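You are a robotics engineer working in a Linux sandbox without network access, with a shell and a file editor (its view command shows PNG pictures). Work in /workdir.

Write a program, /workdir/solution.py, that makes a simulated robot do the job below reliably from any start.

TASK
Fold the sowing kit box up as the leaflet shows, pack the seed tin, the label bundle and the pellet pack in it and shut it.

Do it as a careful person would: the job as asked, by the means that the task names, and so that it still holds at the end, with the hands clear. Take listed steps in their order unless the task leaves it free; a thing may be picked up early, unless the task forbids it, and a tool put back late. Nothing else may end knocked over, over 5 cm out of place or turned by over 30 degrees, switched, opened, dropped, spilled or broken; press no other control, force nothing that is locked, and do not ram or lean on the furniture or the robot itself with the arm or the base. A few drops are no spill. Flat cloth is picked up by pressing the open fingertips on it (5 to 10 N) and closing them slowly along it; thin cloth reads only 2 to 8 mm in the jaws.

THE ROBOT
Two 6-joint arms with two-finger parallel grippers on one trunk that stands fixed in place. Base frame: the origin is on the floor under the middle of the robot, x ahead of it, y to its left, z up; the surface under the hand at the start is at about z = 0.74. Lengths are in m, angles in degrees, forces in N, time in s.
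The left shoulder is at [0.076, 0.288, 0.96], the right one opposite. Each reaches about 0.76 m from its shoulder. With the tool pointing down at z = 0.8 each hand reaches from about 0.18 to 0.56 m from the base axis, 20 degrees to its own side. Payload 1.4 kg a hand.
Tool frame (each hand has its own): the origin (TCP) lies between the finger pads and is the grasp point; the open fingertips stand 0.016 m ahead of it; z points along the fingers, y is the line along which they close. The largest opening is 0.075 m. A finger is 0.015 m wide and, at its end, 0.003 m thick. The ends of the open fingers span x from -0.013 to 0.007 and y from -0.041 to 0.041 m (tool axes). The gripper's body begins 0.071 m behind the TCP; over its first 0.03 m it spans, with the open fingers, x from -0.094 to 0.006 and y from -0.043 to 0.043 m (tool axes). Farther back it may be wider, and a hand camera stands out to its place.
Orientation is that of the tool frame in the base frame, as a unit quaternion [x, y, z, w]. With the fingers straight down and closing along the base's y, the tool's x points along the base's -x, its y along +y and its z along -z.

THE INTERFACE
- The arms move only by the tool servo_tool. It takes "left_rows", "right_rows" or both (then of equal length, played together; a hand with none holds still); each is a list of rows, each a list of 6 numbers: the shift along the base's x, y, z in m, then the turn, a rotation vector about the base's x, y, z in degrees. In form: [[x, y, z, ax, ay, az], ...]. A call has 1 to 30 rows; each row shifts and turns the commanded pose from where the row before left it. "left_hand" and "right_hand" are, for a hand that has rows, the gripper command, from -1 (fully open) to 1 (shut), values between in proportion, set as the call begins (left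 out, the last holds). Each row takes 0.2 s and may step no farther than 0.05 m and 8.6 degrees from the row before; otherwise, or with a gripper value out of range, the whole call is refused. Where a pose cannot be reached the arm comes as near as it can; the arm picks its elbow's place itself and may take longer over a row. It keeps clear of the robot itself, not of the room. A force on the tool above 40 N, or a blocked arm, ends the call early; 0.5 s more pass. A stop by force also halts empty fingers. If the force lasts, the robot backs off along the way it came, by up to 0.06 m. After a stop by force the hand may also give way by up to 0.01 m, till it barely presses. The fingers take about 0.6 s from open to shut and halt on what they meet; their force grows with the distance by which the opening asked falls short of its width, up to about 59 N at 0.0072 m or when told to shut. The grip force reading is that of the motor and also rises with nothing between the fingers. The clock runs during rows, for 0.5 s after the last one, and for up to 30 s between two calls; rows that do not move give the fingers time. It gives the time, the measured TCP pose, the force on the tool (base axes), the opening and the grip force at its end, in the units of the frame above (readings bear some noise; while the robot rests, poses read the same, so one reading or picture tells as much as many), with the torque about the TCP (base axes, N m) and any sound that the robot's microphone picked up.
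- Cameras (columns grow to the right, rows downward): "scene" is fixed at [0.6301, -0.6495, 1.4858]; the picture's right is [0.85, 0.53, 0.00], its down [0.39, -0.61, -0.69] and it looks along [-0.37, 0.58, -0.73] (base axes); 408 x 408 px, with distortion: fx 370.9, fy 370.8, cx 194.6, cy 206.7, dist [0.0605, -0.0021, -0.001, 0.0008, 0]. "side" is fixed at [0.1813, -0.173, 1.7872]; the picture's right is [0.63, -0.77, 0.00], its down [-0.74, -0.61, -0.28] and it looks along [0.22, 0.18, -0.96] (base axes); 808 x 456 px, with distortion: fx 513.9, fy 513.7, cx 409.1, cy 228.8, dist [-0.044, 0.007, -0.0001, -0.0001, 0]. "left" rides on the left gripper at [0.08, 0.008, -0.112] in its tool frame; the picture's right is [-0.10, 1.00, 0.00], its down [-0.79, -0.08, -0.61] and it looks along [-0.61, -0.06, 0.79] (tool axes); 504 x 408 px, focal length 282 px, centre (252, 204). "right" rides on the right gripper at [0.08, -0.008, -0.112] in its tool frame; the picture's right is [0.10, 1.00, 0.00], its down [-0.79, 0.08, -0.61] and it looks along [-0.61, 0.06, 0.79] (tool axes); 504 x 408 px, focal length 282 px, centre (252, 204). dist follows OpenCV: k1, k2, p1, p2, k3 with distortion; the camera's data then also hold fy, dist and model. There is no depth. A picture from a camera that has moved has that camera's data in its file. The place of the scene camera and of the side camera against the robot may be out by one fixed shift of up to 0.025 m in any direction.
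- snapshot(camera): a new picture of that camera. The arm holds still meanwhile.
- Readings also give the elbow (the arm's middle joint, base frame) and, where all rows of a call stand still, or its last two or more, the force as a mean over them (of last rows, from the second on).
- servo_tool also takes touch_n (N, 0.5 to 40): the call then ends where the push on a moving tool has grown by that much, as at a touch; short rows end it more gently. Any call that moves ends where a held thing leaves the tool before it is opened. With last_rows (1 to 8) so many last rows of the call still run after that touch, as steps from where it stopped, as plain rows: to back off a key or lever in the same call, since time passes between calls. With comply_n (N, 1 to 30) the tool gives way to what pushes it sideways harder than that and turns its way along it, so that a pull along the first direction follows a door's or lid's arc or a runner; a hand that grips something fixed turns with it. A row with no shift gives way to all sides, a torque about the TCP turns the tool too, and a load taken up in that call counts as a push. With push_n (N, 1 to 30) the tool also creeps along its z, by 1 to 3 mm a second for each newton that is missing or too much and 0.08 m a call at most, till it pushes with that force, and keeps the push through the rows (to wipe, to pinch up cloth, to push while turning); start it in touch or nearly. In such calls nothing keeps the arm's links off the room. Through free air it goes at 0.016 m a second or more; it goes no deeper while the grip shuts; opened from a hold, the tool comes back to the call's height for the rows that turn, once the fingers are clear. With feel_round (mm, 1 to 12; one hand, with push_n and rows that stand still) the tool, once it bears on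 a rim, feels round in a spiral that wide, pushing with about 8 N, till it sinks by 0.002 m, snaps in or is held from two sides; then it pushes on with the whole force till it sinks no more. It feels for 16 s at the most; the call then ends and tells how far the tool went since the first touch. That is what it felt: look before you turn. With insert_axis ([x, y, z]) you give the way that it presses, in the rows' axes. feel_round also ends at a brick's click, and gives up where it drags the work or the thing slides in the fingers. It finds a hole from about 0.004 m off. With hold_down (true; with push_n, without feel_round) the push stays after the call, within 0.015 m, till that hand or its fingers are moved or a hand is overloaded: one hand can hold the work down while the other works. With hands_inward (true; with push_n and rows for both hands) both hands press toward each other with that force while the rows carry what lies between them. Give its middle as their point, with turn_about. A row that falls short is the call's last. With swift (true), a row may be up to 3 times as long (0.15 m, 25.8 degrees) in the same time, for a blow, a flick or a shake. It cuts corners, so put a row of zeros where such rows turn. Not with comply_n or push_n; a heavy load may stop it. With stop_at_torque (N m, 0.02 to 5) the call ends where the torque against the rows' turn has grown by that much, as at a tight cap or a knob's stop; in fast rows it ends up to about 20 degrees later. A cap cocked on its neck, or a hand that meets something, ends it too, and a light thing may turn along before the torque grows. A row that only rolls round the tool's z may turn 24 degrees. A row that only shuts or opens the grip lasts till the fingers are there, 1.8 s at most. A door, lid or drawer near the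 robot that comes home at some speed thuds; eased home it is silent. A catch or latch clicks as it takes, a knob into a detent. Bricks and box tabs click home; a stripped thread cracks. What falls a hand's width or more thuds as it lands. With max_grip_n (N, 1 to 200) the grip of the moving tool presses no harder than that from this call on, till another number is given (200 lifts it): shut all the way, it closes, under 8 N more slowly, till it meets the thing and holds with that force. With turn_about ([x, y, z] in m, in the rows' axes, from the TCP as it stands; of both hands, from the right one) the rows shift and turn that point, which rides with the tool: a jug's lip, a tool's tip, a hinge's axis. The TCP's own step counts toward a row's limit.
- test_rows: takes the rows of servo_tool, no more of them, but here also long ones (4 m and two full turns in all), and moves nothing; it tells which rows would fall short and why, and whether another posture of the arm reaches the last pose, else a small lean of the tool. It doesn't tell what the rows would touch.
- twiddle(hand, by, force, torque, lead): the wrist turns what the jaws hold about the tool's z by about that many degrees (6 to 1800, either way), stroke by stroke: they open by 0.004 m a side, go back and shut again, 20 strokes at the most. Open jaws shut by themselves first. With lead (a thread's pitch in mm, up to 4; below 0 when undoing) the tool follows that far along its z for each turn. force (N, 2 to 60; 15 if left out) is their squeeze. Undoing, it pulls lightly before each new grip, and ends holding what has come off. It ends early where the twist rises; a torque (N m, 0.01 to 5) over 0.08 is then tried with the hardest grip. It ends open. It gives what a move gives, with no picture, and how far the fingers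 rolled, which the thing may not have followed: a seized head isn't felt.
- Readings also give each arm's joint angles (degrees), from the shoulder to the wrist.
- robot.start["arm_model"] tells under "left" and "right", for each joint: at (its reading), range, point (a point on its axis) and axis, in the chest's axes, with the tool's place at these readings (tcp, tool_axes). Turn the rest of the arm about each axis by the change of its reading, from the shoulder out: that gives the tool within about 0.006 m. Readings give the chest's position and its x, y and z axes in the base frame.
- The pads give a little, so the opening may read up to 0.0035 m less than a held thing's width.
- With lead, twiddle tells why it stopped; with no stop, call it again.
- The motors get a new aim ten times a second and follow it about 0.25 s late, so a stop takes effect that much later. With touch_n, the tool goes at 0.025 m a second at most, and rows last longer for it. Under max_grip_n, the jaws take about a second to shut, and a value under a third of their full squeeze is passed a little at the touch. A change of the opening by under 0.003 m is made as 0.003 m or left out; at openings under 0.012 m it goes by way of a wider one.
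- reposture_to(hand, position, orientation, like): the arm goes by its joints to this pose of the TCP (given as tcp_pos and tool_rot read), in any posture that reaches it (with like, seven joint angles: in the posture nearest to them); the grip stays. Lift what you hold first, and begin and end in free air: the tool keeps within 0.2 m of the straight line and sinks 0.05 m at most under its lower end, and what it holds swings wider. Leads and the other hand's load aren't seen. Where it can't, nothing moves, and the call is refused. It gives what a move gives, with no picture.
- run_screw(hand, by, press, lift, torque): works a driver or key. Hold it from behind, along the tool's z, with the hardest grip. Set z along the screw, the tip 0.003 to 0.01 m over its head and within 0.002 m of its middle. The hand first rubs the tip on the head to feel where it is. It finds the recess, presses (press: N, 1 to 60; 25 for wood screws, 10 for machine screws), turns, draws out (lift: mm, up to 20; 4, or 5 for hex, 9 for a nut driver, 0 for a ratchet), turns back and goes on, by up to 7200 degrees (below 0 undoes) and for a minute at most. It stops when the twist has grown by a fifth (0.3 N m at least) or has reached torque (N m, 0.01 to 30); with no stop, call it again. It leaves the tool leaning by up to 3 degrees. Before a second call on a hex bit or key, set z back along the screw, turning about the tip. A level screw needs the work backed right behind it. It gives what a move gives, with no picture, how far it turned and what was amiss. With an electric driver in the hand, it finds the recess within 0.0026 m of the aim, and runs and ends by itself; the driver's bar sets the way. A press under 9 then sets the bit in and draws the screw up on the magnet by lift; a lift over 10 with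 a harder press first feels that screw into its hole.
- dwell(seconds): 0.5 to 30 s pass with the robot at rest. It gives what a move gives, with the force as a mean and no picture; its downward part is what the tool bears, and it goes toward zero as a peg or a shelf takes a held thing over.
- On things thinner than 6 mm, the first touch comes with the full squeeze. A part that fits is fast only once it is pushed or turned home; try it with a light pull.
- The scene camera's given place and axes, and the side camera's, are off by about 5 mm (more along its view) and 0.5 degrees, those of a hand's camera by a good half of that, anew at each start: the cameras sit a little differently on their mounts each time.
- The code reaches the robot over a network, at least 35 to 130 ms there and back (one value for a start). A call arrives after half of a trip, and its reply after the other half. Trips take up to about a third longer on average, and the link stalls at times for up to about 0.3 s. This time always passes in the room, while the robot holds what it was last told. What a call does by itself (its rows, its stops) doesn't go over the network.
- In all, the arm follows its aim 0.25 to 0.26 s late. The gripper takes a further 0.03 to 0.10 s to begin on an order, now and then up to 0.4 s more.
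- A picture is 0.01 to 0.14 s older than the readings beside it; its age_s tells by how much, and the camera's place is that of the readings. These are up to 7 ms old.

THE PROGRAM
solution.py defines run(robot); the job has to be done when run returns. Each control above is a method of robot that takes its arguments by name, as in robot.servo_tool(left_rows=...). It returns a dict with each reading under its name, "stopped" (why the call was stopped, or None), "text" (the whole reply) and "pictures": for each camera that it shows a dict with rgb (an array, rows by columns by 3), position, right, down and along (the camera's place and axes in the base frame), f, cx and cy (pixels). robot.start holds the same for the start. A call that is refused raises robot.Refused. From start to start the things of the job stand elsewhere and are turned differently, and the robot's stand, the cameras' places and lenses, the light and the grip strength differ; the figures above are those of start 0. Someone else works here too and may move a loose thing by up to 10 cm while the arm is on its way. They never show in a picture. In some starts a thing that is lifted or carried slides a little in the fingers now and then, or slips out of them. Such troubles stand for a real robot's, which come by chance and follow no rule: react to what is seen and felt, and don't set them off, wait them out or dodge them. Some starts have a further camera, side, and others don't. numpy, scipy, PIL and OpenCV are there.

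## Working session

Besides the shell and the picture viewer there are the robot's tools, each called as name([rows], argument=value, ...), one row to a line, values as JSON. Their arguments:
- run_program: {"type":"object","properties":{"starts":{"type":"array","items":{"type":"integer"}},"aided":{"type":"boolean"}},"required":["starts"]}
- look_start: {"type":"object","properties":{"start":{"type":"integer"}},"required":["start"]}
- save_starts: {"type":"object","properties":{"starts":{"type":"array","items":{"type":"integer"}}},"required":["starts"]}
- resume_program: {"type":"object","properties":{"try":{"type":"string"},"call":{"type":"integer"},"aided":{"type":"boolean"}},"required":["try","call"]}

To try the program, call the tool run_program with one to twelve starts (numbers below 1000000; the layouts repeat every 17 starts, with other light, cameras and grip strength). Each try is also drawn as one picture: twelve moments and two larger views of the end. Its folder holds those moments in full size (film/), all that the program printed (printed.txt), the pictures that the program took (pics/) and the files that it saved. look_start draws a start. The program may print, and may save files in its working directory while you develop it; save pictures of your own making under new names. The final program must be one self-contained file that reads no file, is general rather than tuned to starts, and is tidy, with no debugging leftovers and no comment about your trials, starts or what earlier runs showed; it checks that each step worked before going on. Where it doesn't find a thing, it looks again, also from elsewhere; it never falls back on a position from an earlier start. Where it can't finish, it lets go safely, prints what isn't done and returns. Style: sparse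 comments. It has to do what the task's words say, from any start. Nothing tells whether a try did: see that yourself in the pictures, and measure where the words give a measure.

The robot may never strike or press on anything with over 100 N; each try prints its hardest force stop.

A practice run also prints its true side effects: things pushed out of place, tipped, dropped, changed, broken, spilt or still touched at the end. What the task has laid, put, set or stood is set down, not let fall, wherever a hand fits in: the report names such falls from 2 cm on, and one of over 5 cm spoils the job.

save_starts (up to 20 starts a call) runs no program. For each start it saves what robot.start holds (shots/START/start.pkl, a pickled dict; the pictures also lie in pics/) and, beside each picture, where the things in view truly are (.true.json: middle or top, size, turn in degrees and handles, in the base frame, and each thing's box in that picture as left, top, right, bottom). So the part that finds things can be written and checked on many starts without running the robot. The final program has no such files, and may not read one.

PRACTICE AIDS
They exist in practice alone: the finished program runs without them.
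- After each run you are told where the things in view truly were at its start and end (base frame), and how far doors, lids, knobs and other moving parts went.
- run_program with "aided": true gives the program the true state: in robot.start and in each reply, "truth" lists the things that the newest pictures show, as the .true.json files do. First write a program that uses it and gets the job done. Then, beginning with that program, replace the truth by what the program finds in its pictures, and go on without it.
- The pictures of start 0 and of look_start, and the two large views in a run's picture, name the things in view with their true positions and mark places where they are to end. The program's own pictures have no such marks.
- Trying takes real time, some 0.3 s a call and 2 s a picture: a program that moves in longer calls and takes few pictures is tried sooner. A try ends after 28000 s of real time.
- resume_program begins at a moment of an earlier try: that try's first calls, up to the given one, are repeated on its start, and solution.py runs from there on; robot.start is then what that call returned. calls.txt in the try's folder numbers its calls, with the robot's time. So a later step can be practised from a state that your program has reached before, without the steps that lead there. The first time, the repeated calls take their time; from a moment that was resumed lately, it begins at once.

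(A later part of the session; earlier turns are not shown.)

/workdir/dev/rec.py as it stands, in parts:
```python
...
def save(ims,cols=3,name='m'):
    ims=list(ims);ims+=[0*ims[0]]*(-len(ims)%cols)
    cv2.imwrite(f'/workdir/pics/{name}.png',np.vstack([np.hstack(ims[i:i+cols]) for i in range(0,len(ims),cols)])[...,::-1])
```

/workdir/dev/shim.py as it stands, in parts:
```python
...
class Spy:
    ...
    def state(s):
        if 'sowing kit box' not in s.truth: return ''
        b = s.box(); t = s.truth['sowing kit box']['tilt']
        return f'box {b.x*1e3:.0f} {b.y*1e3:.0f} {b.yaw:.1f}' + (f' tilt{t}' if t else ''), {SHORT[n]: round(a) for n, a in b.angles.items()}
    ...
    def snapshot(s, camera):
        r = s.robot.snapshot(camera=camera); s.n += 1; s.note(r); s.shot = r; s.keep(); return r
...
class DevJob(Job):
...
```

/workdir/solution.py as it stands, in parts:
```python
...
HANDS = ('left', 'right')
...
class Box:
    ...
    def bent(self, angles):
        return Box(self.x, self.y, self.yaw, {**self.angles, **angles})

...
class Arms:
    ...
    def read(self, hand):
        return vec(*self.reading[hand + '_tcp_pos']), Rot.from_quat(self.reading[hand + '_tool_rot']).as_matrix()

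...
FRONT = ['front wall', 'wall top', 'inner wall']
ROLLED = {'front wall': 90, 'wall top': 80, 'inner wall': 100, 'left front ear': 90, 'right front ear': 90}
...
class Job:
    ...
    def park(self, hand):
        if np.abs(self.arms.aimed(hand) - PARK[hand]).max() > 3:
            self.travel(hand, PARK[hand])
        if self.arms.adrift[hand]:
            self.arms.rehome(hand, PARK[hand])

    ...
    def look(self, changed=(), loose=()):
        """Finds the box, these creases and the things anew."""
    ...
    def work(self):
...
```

```bash
cd /workdir && python - <<'E'
from PIL import Image, ImageDraw
import glob,re
W=Image.new('RGB',(378*4,306*3))
for i,s in enumerate(range(119,130)):
    P=sorted(glob.glob(f'runs/094_start{s}/pics/*.png'),key=lambda p:int(re.findall(r'/(\d+)_',p)[-1]))
    im=Image.open(P[-3]).resize((378,306)); ImageDraw.Draw(im).text((5,5),f'{s} '+P[-3].split('/')[-1],fill=(255,0,0))
    W.paste(im,((i%4)*378,(i//4)*306))
W.save('/tmp/m.png')
E
ls runs/094_start130; head -5 runs/094_start130/calls.txt | cut -c1-300; grep -n -i "stop\|click" runs/094_start130/calls.txt | cut -c1-200 | head -20
```

```text
calls.txt
film
film.png
pics
printed.txt
solution.py
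1 2.8 s servo_tool
2 5.6 s servo_tool
3 5.6 s snapshot
4 8.0 s servo_tool
5 8.1 s snapshot
```

View /tmp/m.png

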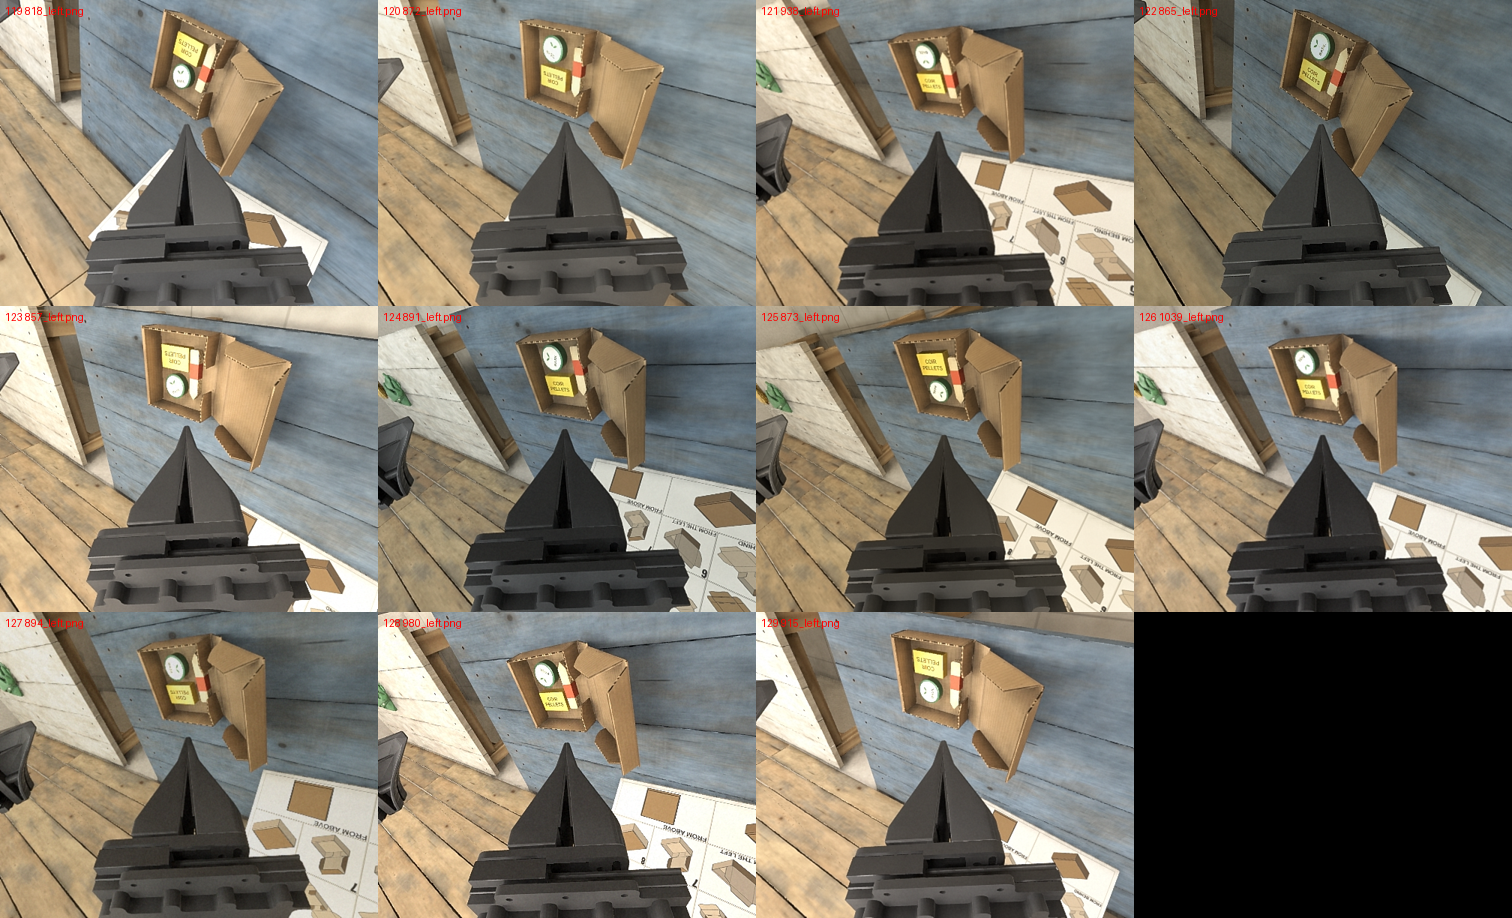

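View /workdir/runs/094_start130/film.png

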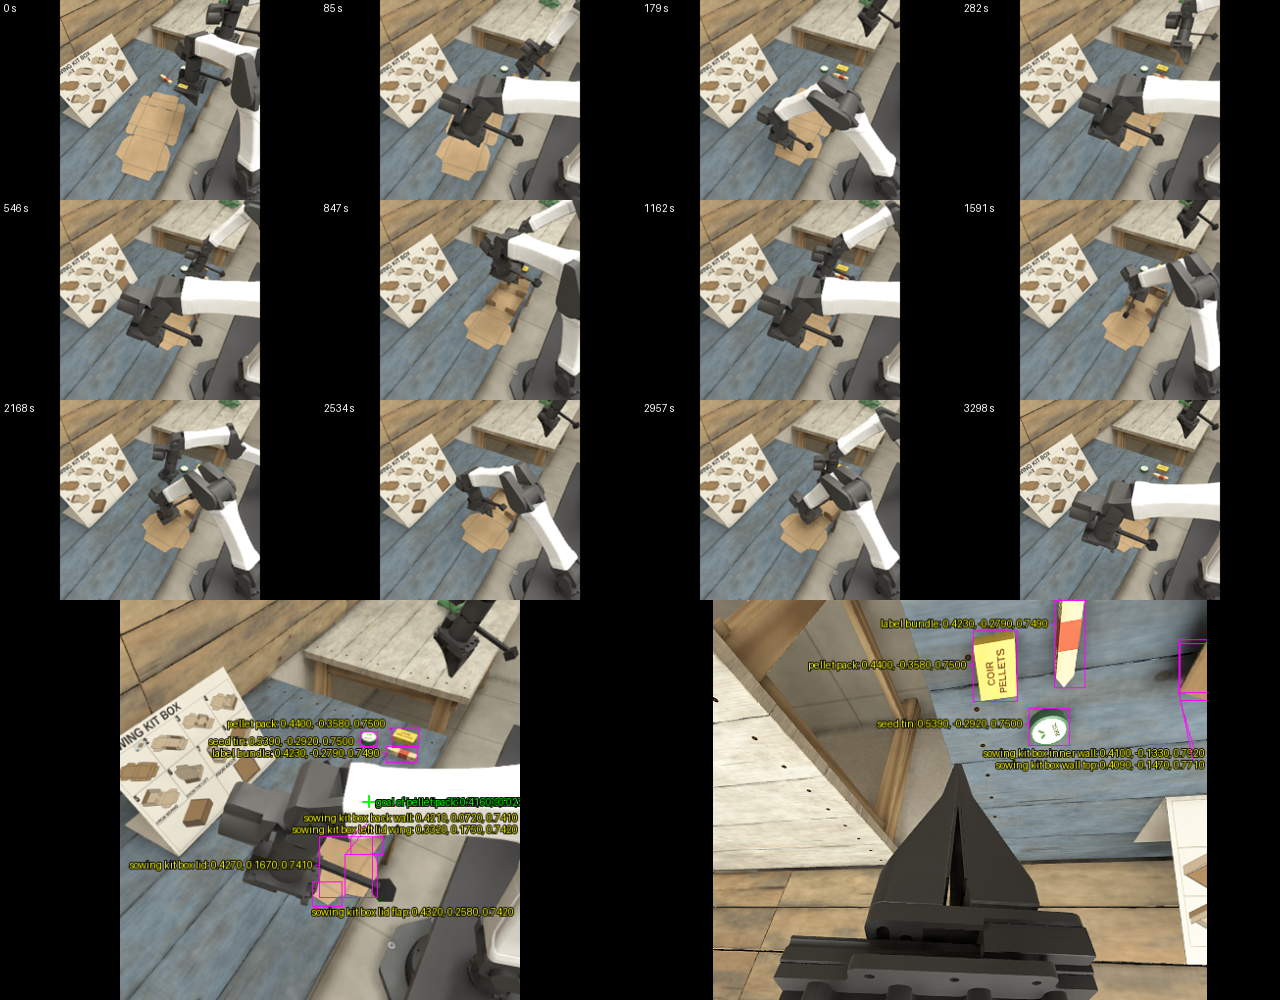

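```bash
cd /workdir && cp solution.py /tmp/clean_b_094.py && rm -rf /tmp/src_094 && cp -r src /tmp/src_094 && python - <<'E'
from PIL import Image, ImageDraw
import glob,re
P=sorted(glob.glob(f'runs/094_start130/pics/*.png'),key=lambda p:int(re.findall(r'/(\d+)_',p)[-1]))
P=[p for p in P if int(re.findall(r'/(\d+)_',p)[-1])>380]
print(len(P),' '.join(p.split('/')[-1][:-4] for p in P))
R=[p for p in P if 'right' in p.split('/')[-1]][:24]
W=Image.new('RGB',(260*6,250*4))
for i,p in enumerate(R):
    im=Image.open(p).crop((130,0,390,250)); ImageDraw.Draw(im).text((5,5),p.split('/')[-1],fill=(255,0,0))
    W.paste(im,((i%6)*260,(i//6)*250))
W.save('/tmp/m.png')
E
```

```text
116 388_right 390_left 419_right 421_left 458_right 460_left 497_right 499_left 528_left 530_right 553_left 556_right 581_left 583_right 631_left 633_right 647_right 649_left 668_left 670_right 686_right 688_left 717_right 719_left 753_right 755_left 783_right 785_left 818_right 820_left 852_right 854_left 886_right 888_left 921_right 923_left 947_left 949_right 990_left 992_right 1018_left 1020_right 1045_left 1047_right 1081_left 1083_right 1098_left 1100_right 1129_right 1131_left 1145_left 1147_right 1166_left 1168_right 1199_left 1201_right 1227_left 1229_right 1252_left 1254_right 1276_left 1278_right 1297_left 1299_right 1327_left 1329_right 1349_left 1351_right 1373_left 1375_right 1396_left 1398_right 1431_left 1433_right 1455_left 1457_right 1480_left 1482_right 1502_left 1504_right 1534_left 1536_right 1558_left 1560_right 1585_left 1587_right 1616_left 1618_right 1642_left 1644_right 1667_left 1669_right 1689_left 1691_right 1740_left 1742_right 1764_left 1766_right 1790_left 1792_right 1829_left 1831_right 1852_left 1854_right 1878_left 1880_right 1908_left 1910_right 1934_left 1936_right 1961_left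 1963_right 1983_left 1985_right 2019_left 2021_right
```

View /tmp/m.png

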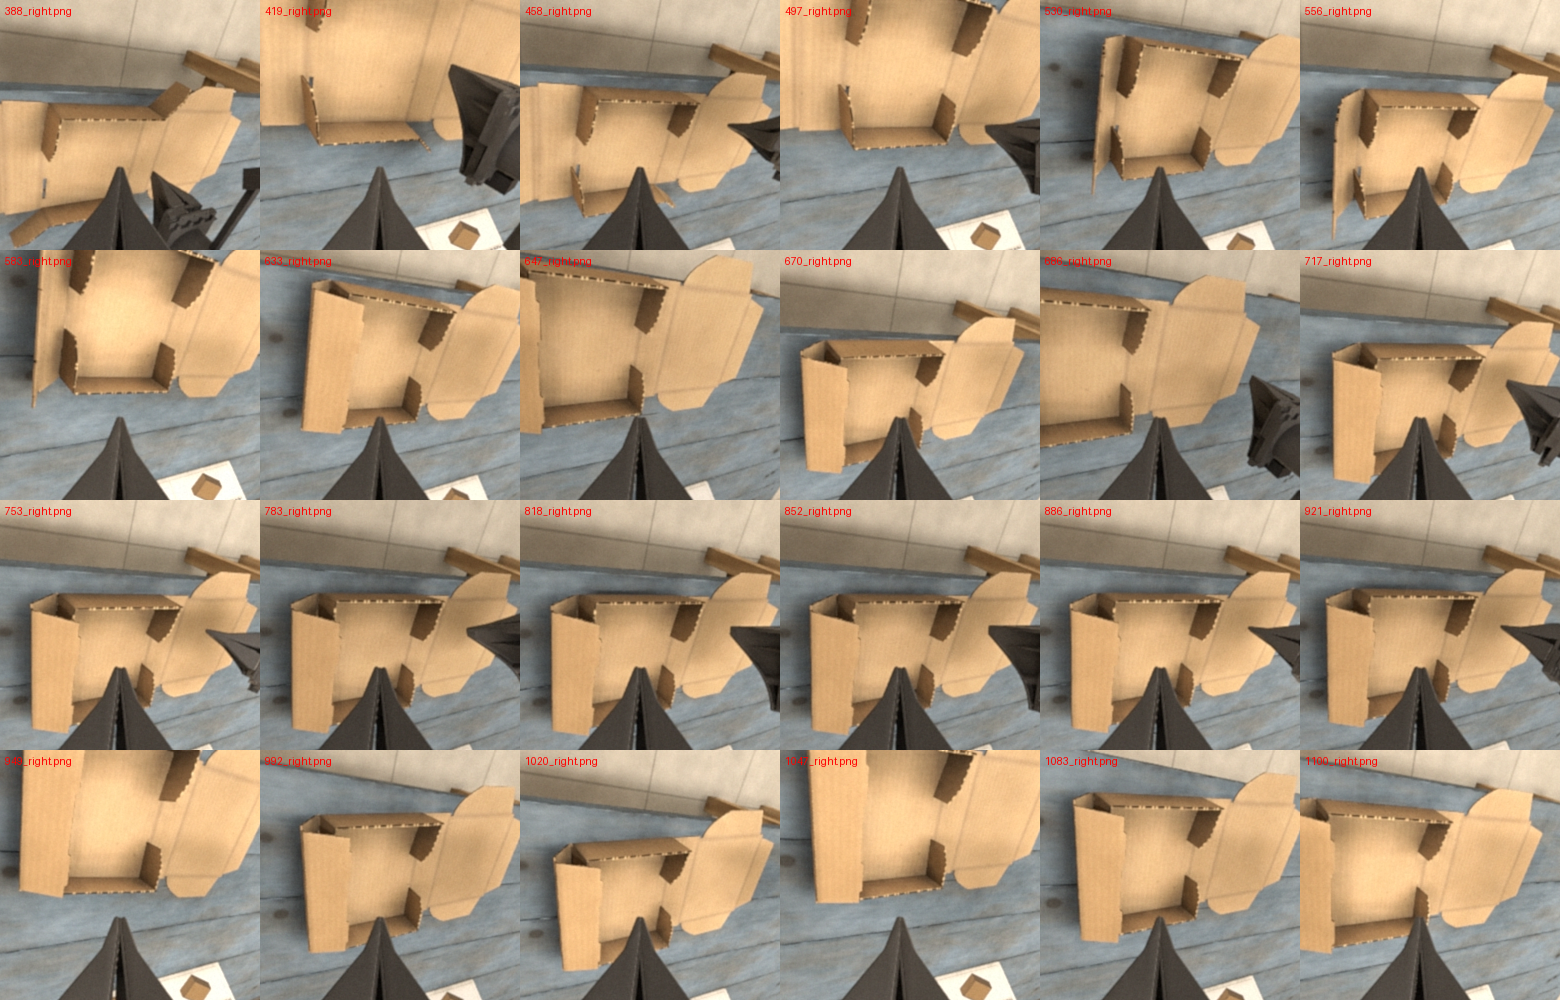

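```bash
cd /workdir && ./mk 'OPT.update(until="lid wing", trust=False, limit=4)' - && sed -n '555,612p' runs/094_start130/calls.txt | tr '\n' ';' | sed 's/servo_tool//g'
```

```text
555 965.6 s ;556 966.4 s ;557 967.2 s ;558 968.6 s ;559 970.4 s ;560 971.8 s ;561 972.5 s ;562 973.9 s ;563 974.6 s ;564 975.6 s ;565 977.0 s ;566 978.5 s ;567 979.9 s ;568 981.4 s ;569 982.9 s ;570 983.6 s ;571 984.8 s ;572 985.9 s ;573 987.9 s ;574 990.2 s ;575 994.4 s ;576 994.5 s snapshot;577 997.2 s ;578 997.3 s snapshot;579 1003.5 s ;580 1006.0 s ;581 1007.4 s ;582 1008.1 s ;583 1008.9 s ;584 1009.6 s ;585 1010.4 s ;586 1013.3 s ;587 1014.0 s ;588 1014.8 s ;589 1016.9 s ;590 1019.5 s ;591 1022.5 s ;592 1022.5 s snapshot;593 1025.1 s ;594 1025.2 s snapshot;595 1029.1 s ;596 1031.2 s ;597 1032.8 s ;598 1034.2 s ;599 1035.4 s ;600 1042.0 s ;601 1044.5 s ;602 1045.9 s ;603 1046.8 s ;604 1047.8 s ;605 1048.5 s ;606 1049.4 s ;607 1050.2 s ;608 1050.9 s ;609 1053.1 s ;610 1054.8 s ;611 1057.9 s ;612 1057.9 s snapshot;
```

run_program(starts=[130,147,164,181], aided=true)

```text
start 130: the program ran to its end; ended at 1007 s after 562 calls; force stops 0; side effects: none; picture: runs/095_start130/film.png
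truly, at the start (base frame, m): sowing kit box middle [0.496, 0.133, 0.741], turned 13.0 degrees; seed tin middle [0.539, -0.292, 0.75], turned -161.0 degrees; sowing kit box inside top [0.496, 0.135, 0.743], turned 13.0 degrees; label bundle middle [0.597, -0.148, 0.749], turned 162.0 degrees; pellet pack middle [0.469, -0.144, 0.75], turned -174.0 degrees; sowing kit box left side middle [0.394, 0.109, 0.741], turned to -0.0 degrees (shut 90.0, open 0.0); sowing kit box left front ear middle [0.417, 0.01, 0.741], turned to -0.0 degrees (shut 90.0, open 0.0); sowing kit box left back ear middle [0.371, 0.207, 0.741], turned to 0.0 degrees (shut 90.0, open 0.0); sowing kit box front wall middle [0.519, 0.035, 0.741], turned to -0.0 degrees (shut 90.0, open 0.0); sowing kit box wall top middle [0.526, 0.009, 0.741], turned to -0.0 degrees (shut 90.0, open 0.0); sowing kit box back wall middle [0.474, 0.232, 0.741], turned to -0.0 degrees (shut 90.0, open 0.0); sowing kit box inner wall middle [0.532, -0.018, 0.741], turned to 0.0 degrees (shut 90.0, open 0.0); sowing kit box left lid wing middle [0.358, 0.306, 0.741], turned to 0.0 degrees (shut 90.0, open 0.0); sowing kit box lid middle [0.452, 0.325, 0.741], turned to 0.0 degrees (shut 90.0, open 0.0); sowing kit box right side middle [0.599, 0.157, 0.741], turned to -0.0 degrees (shut 90.0, open 0.0); sowing kit box right front ear middle [0.622, 0.058, 0.741], turned to -0.0 degrees (shut 90.0, open 0.0)
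truly, at the end (base frame, m): sowing kit box middle [0.423, -0.039, 0.742], turned 0.0 degrees; seed tin middle [0.539, -0.292, 0.75], turned -161.0 degrees; sowing kit box inside top [0.423, -0.037, 0.743], turned 0.0 degrees; label bundle middle [0.422, -0.279, 0.749], turned -179.0 degrees; pellet pack middle [0.438, -0.358, 0.75], turned -180.0 degrees; sowing kit box wall top middle [0.423, -0.113, 0.79], turned to 79.9 degrees (shut 90.0, open 0.0); sowing kit box left side middle [0.342, -0.039, 0.766], turned to 91.6 degrees (shut 90.0, open 0.0); sowing kit box left front ear middle [0.371, -0.112, 0.765], turned to 89.6 degrees (shut 90.0, open 0.0); sowing kit box inner wall middle [0.423, -0.109, 0.767], turned to 99.2 degrees (shut 90.0, open 0.0); sowing kit box front wall middle [0.423, -0.116, 0.766], turned to 89.5 degrees (shut 90.0, open 0.0); sowing kit box left back ear middle [0.369, 0.031, 0.765], turned to 97.3 degrees (shut 90.0, open 0.0); sowing kit box left lid wing middle [0.329, 0.161, 0.742], turned to 0.2 degrees (shut 90.0, open 0.0); sowing kit box right front ear middle [0.475, -0.113, 0.766], turned to 89.6 degrees (shut 90.0, open 0.0); sowing kit box lid flap middle [0.424, 0.248, 0.742], turned to 0.3 degrees (shut 90.0, open 0.0); sowing kit box lid middle [0.424, 0.157, 0.741], turned to 0.1 degrees (shut 90.0, open 0.0); sowing kit box right side middle [0.505, -0.039, 0.766], turned to 89.9 degrees (shut 90.0, open 0.0)
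truly, parts that move: sowing kit box left side turns from 90 (shut) to 0 (open) degrees: -0 at the start, -0 to 158.3 on the way, 91.6 at the end; sowing kit box left front ear turns from 90 (shut) to 0 (open) degrees: -0 at the start, -63 to 166.1 on the way, 89.6 at the end; sowing kit box left back ear turns from 90 (shut) to 0 (open) degrees: 0 at the start, -63.4 to 162.6 on the way, 97.3 at the end; sowing kit box front wall turns from 90 (shut) to 0 (open) degrees: -0 at the start, -0.6 to 90.7 on the way, 89.5 at the end; sowing kit box wall top turns from 90 (shut) to 0 (open) degrees: -0 at the start, -0.6 to 94.5 on the way, 79.9 at the end; sowing kit box back wall turns from 90 (shut) to 0 (open) degrees: -0 at the start, -2 to 3.9 on the way, -0.2 at the end; sowing kit box inner wall turns from 90 (shut) to 0 (open) degrees: 0 at the start, 0 to 110.8 on the way, 99.2 at the end; sowing kit box left lid wing turns from 90 (shut) to 0 (open) degrees: 0 at the start, 0 to 0.3 on the way, 0.2 at the end

start 147: the program ran to its end; ended at 1003 s after 576 calls; force stops 0; side effects: none; picture: runs/095_start147/film.png
truly, at the start (base frame, m): sowing kit box middle [0.496, 0.133, 0.741], turned 13.0 degrees; seed tin middle [0.539, -0.292, 0.75], turned -161.0 degrees; sowing kit box inside top [0.496, 0.135, 0.743], turned 13.0 degrees; label bundle middle [0.597, -0.148, 0.749], turned 162.0 degrees; pellet pack middle [0.469, -0.144, 0.75], turned -174.0 degrees; sowing kit box left side middle [0.394, 0.109, 0.741], turned to -0.0 degrees (shut 90.0, open 0.0); sowing kit box left back ear middle [0.371, 0.207, 0.741], turned to 0.0 degrees (shut 90.0, open 0.0); sowing kit box left front ear middle [0.417, 0.01, 0.741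], turned to -0.0 degrees (shut 90.0, open 0.0); sowing kit box back wall middle [0.474, 0.232, 0.741], turned to -0.0 degrees (shut 90.0, open 0.0); sowing kit box left lid wing middle [0.358, 0.306, 0.741], turned to 0.0 degrees (shut 90.0, open 0.0); sowing kit box front wall middle [0.519, 0.035, 0.741], turned to -0.0 degrees (shut 90.0, open 0.0); sowing kit box wall top middle [0.526, 0.009, 0.741], turned to -0.0 degrees (shut 90.0, open 0.0); sowing kit box inner wall middle [0.532, -0.018, 0.741], turned to 0.0 degrees (shut 90.0, open 0.0); sowing kit box lid middle [0.452, 0.325, 0.741], turned to 0.0 degrees (shut 90.0, open 0.0); sowing kit box right side middle [0.599, 0.157, 0.741], turned to -0.0 degrees (shut 90.0, open 0.0); sowing kit box right back ear middle [0.576, 0.255, 0.741], turned to 0.0 degrees (shut 90.0, open 0.0)
truly, at the end (base frame, m): sowing kit box middle [0.411, -0.051, 0.741], turned -2.0 degrees; seed tin middle [0.539, -0.292, 0.75], turned -161.0 degrees; sowing kit box inside top [0.411, -0.049, 0.743], turned -2.0 degrees; label bundle middle [0.422, -0.279, 0.749], turned -179.0 degrees; pellet pack middle [0.421, -0.358, 0.75], turned -180.0 degrees; sowing kit box wall top middle [0.408, -0.124, 0.79], turned to 79.7 degrees (shut 90.0, open 0.0); sowing kit box left back ear middle [0.36, 0.027, 0.765], turned to 84.9 degrees (shut 90.0, open 0.0); sowing kit box left front ear middle [0.356, -0.122, 0.765], turned to 89.6 degrees (shut 90.0, open 0.0); sowing kit box front wall middle [0.408, -0.128, 0.766], turned to 89.5 degrees (shut 90.0, open 0.0); sowing kit box inner wall middle [0.408, -0.12, 0.767], turned to 99.3 degrees (shut 90.0, open 0.0); sowing kit box left side middle [0.33, -0.048, 0.766], turned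 to 91.6 degrees (shut 90.0, open 0.0); sowing kit box back wall middle [0.415, 0.05, 0.742], turned to 0.1 degrees (shut 90.0, open 0.0); sowing kit box right front ear middle [0.46, -0.126, 0.766], turned to 89.6 degrees (shut 90.0, open 0.0); sowing kit box right back ear middle [0.469, 0.021, 0.766], turned to 89.1 degrees (shut 90.0, open 0.0); sowing kit box left lid wing middle [0.324, 0.152, 0.742], turned to 0.2 degrees (shut 90.0, open 0.0); sowing kit box lid middle [0.419, 0.145, 0.742], turned to -0.1 degrees (shut 90.0, open 0.0)
truly, parts that move: sowing kit box left side turns from 90 (shut) to 0 (open) degrees: -0 at the start, -0 to 161.2 on the way, 91.6 at the end; sowing kit box left back ear turns from 90 (shut) to 0 (open) degrees: 0 at the start, -74.6 to 142.5 on the way, 84.9 at the end; sowing kit box left front ear turns from 90 (shut) to 0 (open) degrees: -0 at the start, -74.2 to 159.3 on the way, 89.6 at the end; sowing kit box back wall turns from 90 (shut) to 0 (open) degrees: -0 at the start, -0.8 to 4.6 on the way, 0.1 at the end; sowing kit box left lid wing turns from 90 (shut) to 0 (open) degrees: 0 at the start, 0 to 0.3 on the way, 0.2 at the end; sowing kit box front wall turns from 90 (shut) to 0 (open) degrees: -0 at the start, -0.9 to 90.7 on the way, 89.5 at the end; sowing kit box wall top turns from 90 (shut) to 0 (open) degrees: -0 at the start, -0.6 to 97.5 on the way, 79.7 at the end; sowing kit box inner wall turns from 90 (shut) to 0 (open) degrees: 0 at the start, 0 to 109.9 on the way, 99.3 at the end

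start 164: the program ran to its end; ended at 989 s after 531 calls; force stops 0; side effects: none; picture: runs/095_start164/film.png
truly, at the start (base frame, m): sowing kit box middle [0.496, 0.133, 0.741], turned 13.0 degrees; seed tin middle [0.539, -0.292, 0.75], turned -161.0 degrees; sowing kit box inside top [0.496, 0.135, 0.743], turned 13.0 degrees; label bundle middle [0.597, -0.148, 0.749], turned 162.0 degrees; pellet pack middle [0.469, -0.144, 0.75], turned -174.0 degrees; sowing kit box left side middle [0.394, 0.109, 0.741], turned to -0.0 degrees (shut 90.0, open 0.0); sowing kit box left front ear middle [0.417, 0.01, 0.741], turned to -0.0 degrees (shut 90.0, open 0.0); sowing kit box left back ear middle [0.371, 0.207, 0.741], turned to 0.0 degrees (shut 90.0, open 0.0); sowing kit box front wall middle [0.519, 0.035, 0.741], turned to -0.0 degrees (shut 90.0, open 0.0); sowing kit box left lid wing middle [0.358, 0.306, 0.741], turned to 0.0 degrees (shut 90.0, open 0.0); sowing kit box wall top middle [0.526, 0.009, 0.741], turned to -0.0 degrees (shut 90.0, open 0.0); sowing kit box back wall middle [0.474, 0.232, 0.741], turned to -0.0 degrees (shut 90.0, open 0.0); sowing kit box inner wall middle [0.532, -0.018, 0.741], turned to 0.0 degrees (shut 90.0, open 0.0); sowing kit box lid middle [0.452, 0.325, 0.741], turned to 0.0 degrees (shut 90.0, open 0.0); sowing kit box right side middle [0.599, 0.157, 0.741], turned to -0.0 degrees (shut 90.0, open 0.0); sowing kit box right front ear middle [0.622, 0.058, 0.741], turned to -0.0 degrees (shut 90.0, open 0.0)
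truly, at the end (base frame, m): sowing kit box middle [0.423, -0.041, 0.742], turned -1.0 degrees; seed tin middle [0.539, -0.292, 0.75], turned -161.0 degrees; sowing kit box inside top [0.423, -0.04, 0.743], turned -1.0 degrees; label bundle middle [0.407, -0.28, 0.749], turned 180.0 degrees; pellet pack middle [0.441, -0.358, 0.75], turned 180.0 degrees; sowing kit box wall top middle [0.422, -0.115, 0.79], turned to 81.0 degrees (shut 90.0, open 0.0); sowing kit box left side middle [0.342, -0.04, 0.766], turned to 91.6 degrees (shut 90.0, open 0.0); sowing kit box left front ear middle [0.37, -0.114, 0.765], turned to 89.6 degrees (shut 90.0, open 0.0); sowing kit box inner wall middle [0.422, -0.111, 0.767], turned to 98.0 degrees (shut 90.0, open 0.0); sowing kit box front wall middle [0.422, -0.118, 0.766], turned to 89.5 degrees (shut 90.0, open 0.0); sowing kit box left back ear middle [0.369, 0.029, 0.765], turned to 97.3 degrees (shut 90.0, open 0.0); sowing kit box left lid wing middle [0.33, 0.159, 0.742], turned to 0.2 degrees (shut 90.0, open 0.0); sowing kit box lid flap middle [0.426, 0.246, 0.742], turned to 0.3 degrees (shut 90.0, open 0.0); sowing kit box right front ear middle [0.474, -0.115, 0.766], turned to 89.6 degrees (shut 90.0, open 0.0); sowing kit box lid middle [0.425, 0.155, 0.741], turned to 0.2 degrees (shut 90.0, open 0.0); sowing kit box right side middle [0.504, -0.042, 0.766], turned to 89.3 degrees (shut 90.0, open 0.0)
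truly, parts that move: sowing kit box left side turns from 90 (shut) to 0 (open) degrees: -0 at the start, -0 to 161.3 on the way, 91.6 at the end; sowing kit box left front ear turns from 90 (shut) to 0 (open) degrees: -0 at the start, -74 to 159.9 on the way, 89.6 at the end; sowing kit box left back ear turns from 90 (shut) to 0 (open) degrees: 0 at the start, -74.4 to 162.7 on the way, 97.3 at the end; sowing kit box front wall turns from 90 (shut) to 0 (open) degrees: -0 at the start, -0.8 to 91 on the way, 89.5 at the end; sowing kit box left lid wing turns from 90 (shut) to 0 (open) degrees: 0 at the start, 0 to 0.4 on the way, 0.2 at the end; sowing kit box wall top turns from 90 (shut) to 0 (open) degrees: -0 at the start, -0.7 to 97.4 on the way, 81 at the end; sowing kit box back wall turns from 90 (shut) to 0 (open) degrees: -0 at the start, -2.2 to 5.5 on the way, -0.2 at the end; sowing kit box inner wall turns from 90 (shut) to 0 (open) degrees: 0 at the start, 0 to 109.3 on the way, 98 at the end

start 181: the program ran to its end; ended at 1003 s after 581 calls; force stops 1, the hardest at 40 N; side effects: none; picture: runs/095_start181/film.png
truly, at the start (base frame, m): sowing kit box middle [0.496, 0.133, 0.741], turned 13.0 degrees; seed tin middle [0.539, -0.292, 0.75], turned -161.0 degrees; sowing kit box inside top [0.496, 0.135, 0.743], turned 13.0 degrees; label bundle middle [0.597, -0.148, 0.749], turned 162.0 degrees; pellet pack middle [0.469, -0.144, 0.75], turned -174.0 degrees; sowing kit box left side middle [0.394, 0.109, 0.741], turned to -0.0 degrees (shut 90.0, open 0.0); sowing kit box left back ear middle [0.371, 0.207, 0.741], turned to 0.0 degrees (shut 90.0, open 0.0); sowing kit box left front ear middle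 [0.417, 0.01, 0.741], turned to -0.0 degrees (shut 90.0, open 0.0); sowing kit box inner wall middle [0.532, -0.018, 0.741], turned to 0.0 degrees (shut 90.0, open 0.0); sowing kit box left lid wing middle [0.358, 0.306, 0.741], turned to 0.0 degrees (shut 90.0, open 0.0); sowing kit box wall top middle [0.526, 0.009, 0.741], turned to -0.0 degrees (shut 90.0, open 0.0); sowing kit box back wall middle [0.474, 0.232, 0.741], turned to -0.0 degrees (shut 90.0, open 0.0); sowing kit box front wall middle [0.519, 0.035, 0.741], turned to -0.0 degrees (shut 90.0, open 0.0); sowing kit box lid middle [0.452, 0.325, 0.741], turned to 0.0 degrees (shut 90.0, open 0.0); sowing kit box right side middle [0.599, 0.157, 0.741], turned to -0.0 degrees (shut 90.0, open 0.0); sowing kit box right back ear middle [0.576, 0.255, 0.741], turned to 0.0 degrees (shut 90.0, open 0.0)
truly, at the end (base frame, m): sowing kit box middle [0.42, -0.05, 0.741], turned 1.0 degrees; seed tin middle [0.539, -0.292, 0.75], turned -161.0 degrees; sowing kit box inside top [0.42, -0.048, 0.743], turned 1.0 degrees; label bundle middle [0.421, -0.28, 0.749], turned -180.0 degrees; pellet pack middle [0.44, -0.358, 0.75], turned -180.0 degrees; sowing kit box wall top middle [0.422, -0.123, 0.79], turned to 79.1 degrees (shut 90.0, open 0.0); sowing kit box left front ear middle [0.37, -0.124, 0.765], turned to 89.6 degrees (shut 90.0, open 0.0); sowing kit box left back ear middle [0.365, 0.019, 0.765], turned to 97.2 degrees (shut 90.0, open 0.0); sowing kit box front wall middle [0.422, -0.127, 0.766], turned to 89.5 degrees (shut 90.0, open 0.0); sowing kit box inner wall middle [0.422, -0.12, 0.767], turned to 99.9 degrees (shut 90.0, open 0.0); sowing kit box left side middle [0.34, -0.052,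 0.766], turned to 91.6 degrees (shut 90.0, open 0.0); sowing kit box back wall middle [0.418, 0.051, 0.742], turned to 0.0 degrees (shut 90.0, open 0.0); sowing kit box right front ear middle [0.474, -0.122, 0.765], turned to 89.6 degrees (shut 90.0, open 0.0); sowing kit box right back ear middle [0.473, 0.022, 0.765], turned to 94.4 degrees (shut 90.0, open 0.0); sowing kit box left lid wing middle [0.321, 0.147, 0.742], turned to 0.2 degrees (shut 90.0, open 0.0); sowing kit box lid middle [0.416, 0.146, 0.742], turned to -0.0 degrees (shut 90.0, open 0.0)
truly, parts that move: sowing kit box left side turns from 90 (shut) to 0 (open) degrees: -0 at the start, -0 to 162.7 on the way, 91.6 at the end; sowing kit box left back ear turns from 90 (shut) to 0 (open) degrees: 0 at the start, -78.8 to 162.4 on the way, 97.2 at the end; sowing kit box left front ear turns from 90 (shut) to 0 (open) degrees: -0 at the start, -78.8 to 156.9 on the way, 89.6 at the end; sowing kit box inner wall turns from 90 (shut) to 0 (open) degrees: 0 at the start, 0 to 110.9 on the way, 99.9 at the end; sowing kit box left lid wing turns from 90 (shut) to 0 (open) degrees: 0 at the start, 0 to 0.4 on the way, 0.2 at the end; sowing kit box wall top turns from 90 (shut) to 0 (open) degrees: -0 at the start, -0.5 to 90.7 on the way, 79.1 at the end; sowing kit box back wall turns from 90 (shut) to 0 (open) degrees: -0 at the start, -1.4 to 8.2 on the way, 0 at the end; sowing kit box front wall turns from 90 (shut) to 0 (open) degrees: -0 at the start, -7.7 to 90.6 on the way, 89.5 at the end
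```

```bash
cd /workdir && ./sx 095; grep snapshot runs/094_start130/calls.txt | awk '{printf "%s ",$1}' | cut -c1-700; echo; grep -E "^(LOOK|STEP)" runs/095_start130/out.txt | tail -8 | cut -c1-200; cat > /tmp/res.py <<'E'
OPT.update(until="lid wing", trust=False, limit=4)
def run(robot):
    job = DevJob(robot); arms = job.arms
    try:
        job.spy.truth = {}
        arms.aim = {h: arms.read(h) for h in HANDS}; job.spy.aim = dict(arms.aim); job.holder = None; arms.clicks = 0; job.righted = set()
        for h in HANDS: job.spy.snapshot(h)
        job.spy.snapshot('scene')
        job.box = job.spy.box()
        say('TRUE', job.spy.state())
        for h in HANDS: arms.adrift[h] = 0.001; job.park(h)
        if OPT.get('rolled'): job.box = job.box.bent(ROLLED); job.look(FRONT, ['left side', 'right side'])
        job.work(); say('DONE')
    except Stop: say('STOPPED')
    except Exception:
        import traceback; say('CRASH', traceback.format_exc())
OPT['rolled'] = True
E
./mk /tmp/res.py - 095_start130:562 && tail -3 solution.py
```

```text
=== 095_start130
lift right side 2@159; push right side upright 2@476; <   surprise front wall 44 40 585> <STOPPED> 
=== 095_start147
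<TROUBLE pellet pack is not in jaws> put pellet pack aside 2@63; push right side upright 2@508; <STOPPED> 
=== 095_start164
push right side upright 2@448; <STOPPED> 
=== 095_start181
<TROUBLE stopped in row 5 (right hand): force on tool passed it> lift right side 2@157; turn left front ear in 2@321; <STOPPED> 
3 5 7 10 13 15 17 20 23 26 44 46 50 67 69 86 88 103 105 108 110 113 115 118 120 123 125 145 147 162 164 180 182 197 199 234 236 283 285 308 310 342 344 372 374 409 411 446 448 476 478 501 503 528 530 576 578 592 594 612 614 630 632 660 662 695 697 724 726 758 760 791 793 824 826 858 860 884 886 926 928 953 955 980 982 1015 1017 1032 1034 1062 1064 1078 1080 1099 1101 1131 1133 1159 1161 1183 1185 1207 1209 1228 1230 1257 1259 1279 1281 1303 1305 1325 1327 1360 1362 1384 1386 1408 1410 1430 1432 1462 1464 1485 1487 1512 1514 1543 1545 1568 1570 1593 1595 1615 1617 1665 1667 1689 1691 1715 1717 1753 1755 1776 1778 1802 1804 1832 1834 1857 1859 1884 1886 1906 1908 1941 1943 

STEP push the left side upright 1
LOOK #476 t881 cpu1.4 box 408 -45 -5.1 err 0.4 0.6 -0.1 FW=46 WT=1(+3) IW=21 LS=92(-2) LFE=88 LBE=97 RS=81(+3) RFE=78(-2) RBE=88
STEP push the right side upright 2
LOOK #502 t921 cpu1.6 box 409 -45 -6.1 err 2.9 2.4 -0.0 FW=44(-3) WT=1(+3) IW=21 LS=92(-2) LFE=88 LBE=97 RS=88(+2) RFE=84(-2) RBE=88
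STEP roll the front wall over the ears 1
LOOK #547 t981 cpu2.9 box 406 -44 -6.1 err 0.3 1.7 -0.1 FW=90 WT=79 IW=100 LS=92(-4) LFE=90 LBE=97 RS=90(+2) RFE=90 RBE=87
STEP slide the box within reach 3
LOOK #562 t1007 cpu0.8 box 424 -40 -0.3 err 0.5 -0.9 -0.3 FW=90 WT=80 IW=99 LS=92(-4) LFE=90 LBE=97 RS=90(+2) RFE=90 RBE=87
    except Exception:
        import traceback; say('CRASH', traceback.format_exc())
OPT['rolled'] = True
```

resume_program(try="094_start130", call=577, aided=true)

```text
start 130: the program ran to its end; ended at 1612 s after 381 calls; force stops 1, the hardest at 40 N; side effects: none; picture: runs/096_start130/film.png
truly, at the start (base frame, m): sowing kit box middle [0.496, 0.133, 0.741], turned 13.0 degrees; seed tin middle [0.539, -0.292, 0.75], turned -161.0 degrees; sowing kit box inside top [0.496, 0.135, 0.743], turned 13.0 degrees; label bundle middle [0.597, -0.148, 0.749], turned 162.0 degrees; pellet pack middle [0.469, -0.144, 0.75], turned -174.0 degrees; sowing kit box left side middle [0.394, 0.109, 0.741], turned to -0.0 degrees (shut 90.0, open 0.0); sowing kit box left front ear middle [0.417, 0.01, 0.741], turned to -0.0 degrees (shut 90.0, open 0.0); sowing kit box left back ear middle [0.371, 0.207, 0.741], turned to 0.0 degrees (shut 90.0, open 0.0); sowing kit box front wall middle [0.519, 0.035, 0.741], turned to -0.0 degrees (shut 90.0, open 0.0); sowing kit box wall top middle [0.526, 0.009, 0.741], turned to -0.0 degrees (shut 90.0, open 0.0); sowing kit box back wall middle [0.474, 0.232, 0.741], turned to -0.0 degrees (shut 90.0, open 0.0); sowing kit box inner wall middle [0.532, -0.018, 0.741], turned to 0.0 degrees (shut 90.0, open 0.0); sowing kit box left lid wing middle [0.358, 0.306, 0.741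], turned to 0.0 degrees (shut 90.0, open 0.0); sowing kit box lid middle [0.452, 0.325, 0.741], turned to 0.0 degrees (shut 90.0, open 0.0); sowing kit box right side middle [0.599, 0.157, 0.741], turned to -0.0 degrees (shut 90.0, open 0.0); sowing kit box right front ear middle [0.622, 0.058, 0.741], turned to -0.0 degrees (shut 90.0, open 0.0)
truly, at the end (base frame, m): sowing kit box middle [0.428, -0.034, 0.742], turned -5.0 degrees; seed tin middle [0.539, -0.292, 0.75], turned -161.0 degrees; sowing kit box inside top [0.428, -0.032, 0.743], turned -5.0 degrees; label bundle middle [0.423, -0.279, 0.749], turned -179.0 degrees; pellet pack middle [0.44, -0.358, 0.75], turned -180.0 degrees; sowing kit box inner wall middle [0.418, -0.153, 0.785], turned to 61.9 degrees (shut 90.0, open 0.0); sowing kit box left front ear middle [0.37, -0.106, 0.765], turned to 84.1 degrees (shut 90.0, open 0.0); sowing kit box left side middle [0.347, -0.027, 0.766], turned to 90.5 degrees (shut 90.0, open 0.0); sowing kit box right front ear middle [0.475, -0.117, 0.766], turned to 79.4 degrees (shut 90.0, open 0.0); sowing kit box left lid wing middle [0.349, 0.172, 0.742], turned to 0.5 degrees (shut 90.0, open 0.0); sowing kit box wall top middle [0.418, -0.158, 0.76], turned to 26.3 degrees (shut 90.0, open 0.0); sowing kit box front wall middle [0.42, -0.133, 0.749], turned to 18.9 degrees (shut 90.0, open 0.0); sowing kit box lid middle [0.444, 0.162, 0.741], turned to 0.0 degrees (shut 90.0, open 0.0); sowing kit box left back ear middle [0.379, 0.04, 0.765], turned to 96.5 degrees (shut 90.0, open 0.0); sowing kit box lid flap middle [0.451, 0.252, 0.742], turned to 0.5 degrees (shut 90.0, open 0.0); sowing kit box right side middle [0.51, -0.041, 0.766], turned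 to 88.9 degrees (shut 90.0, open 0.0)
truly, parts that move: sowing kit box left side turns from 90 (shut) to 0 (open) degrees: -0 at the start, -0 to 162.5 on the way, 90.5 at the end; sowing kit box left front ear turns from 90 (shut) to 0 (open) degrees: -0 at the start, -78.2 to 164.4 on the way, 84.1 at the end; sowing kit box left back ear turns from 90 (shut) to 0 (open) degrees: 0 at the start, -78.7 to 162.4 on the way, 96.5 at the end; sowing kit box front wall turns from 90 (shut) to 0 (open) degrees: -0 at the start, -0.2 to 90.6 on the way, 18.9 at the end; sowing kit box wall top turns from 90 (shut) to 0 (open) degrees: -0 at the start, -0.8 to 75.3 on the way, 26.3 at the end; sowing kit box back wall turns from 90 (shut) to 0 (open) degrees: -0 at the start, -2.2 to 12.1 on the way, -0 at the end; sowing kit box inner wall turns from 90 (shut) to 0 (open) degrees: 0 at the start, 0 to 122 on the way, 61.9 at the end; sowing kit box left lid wing turns from 90 (shut) to 0 (open) degrees: 0 at the start, 0 to 0.5 on the way, 0.5 at the end
```

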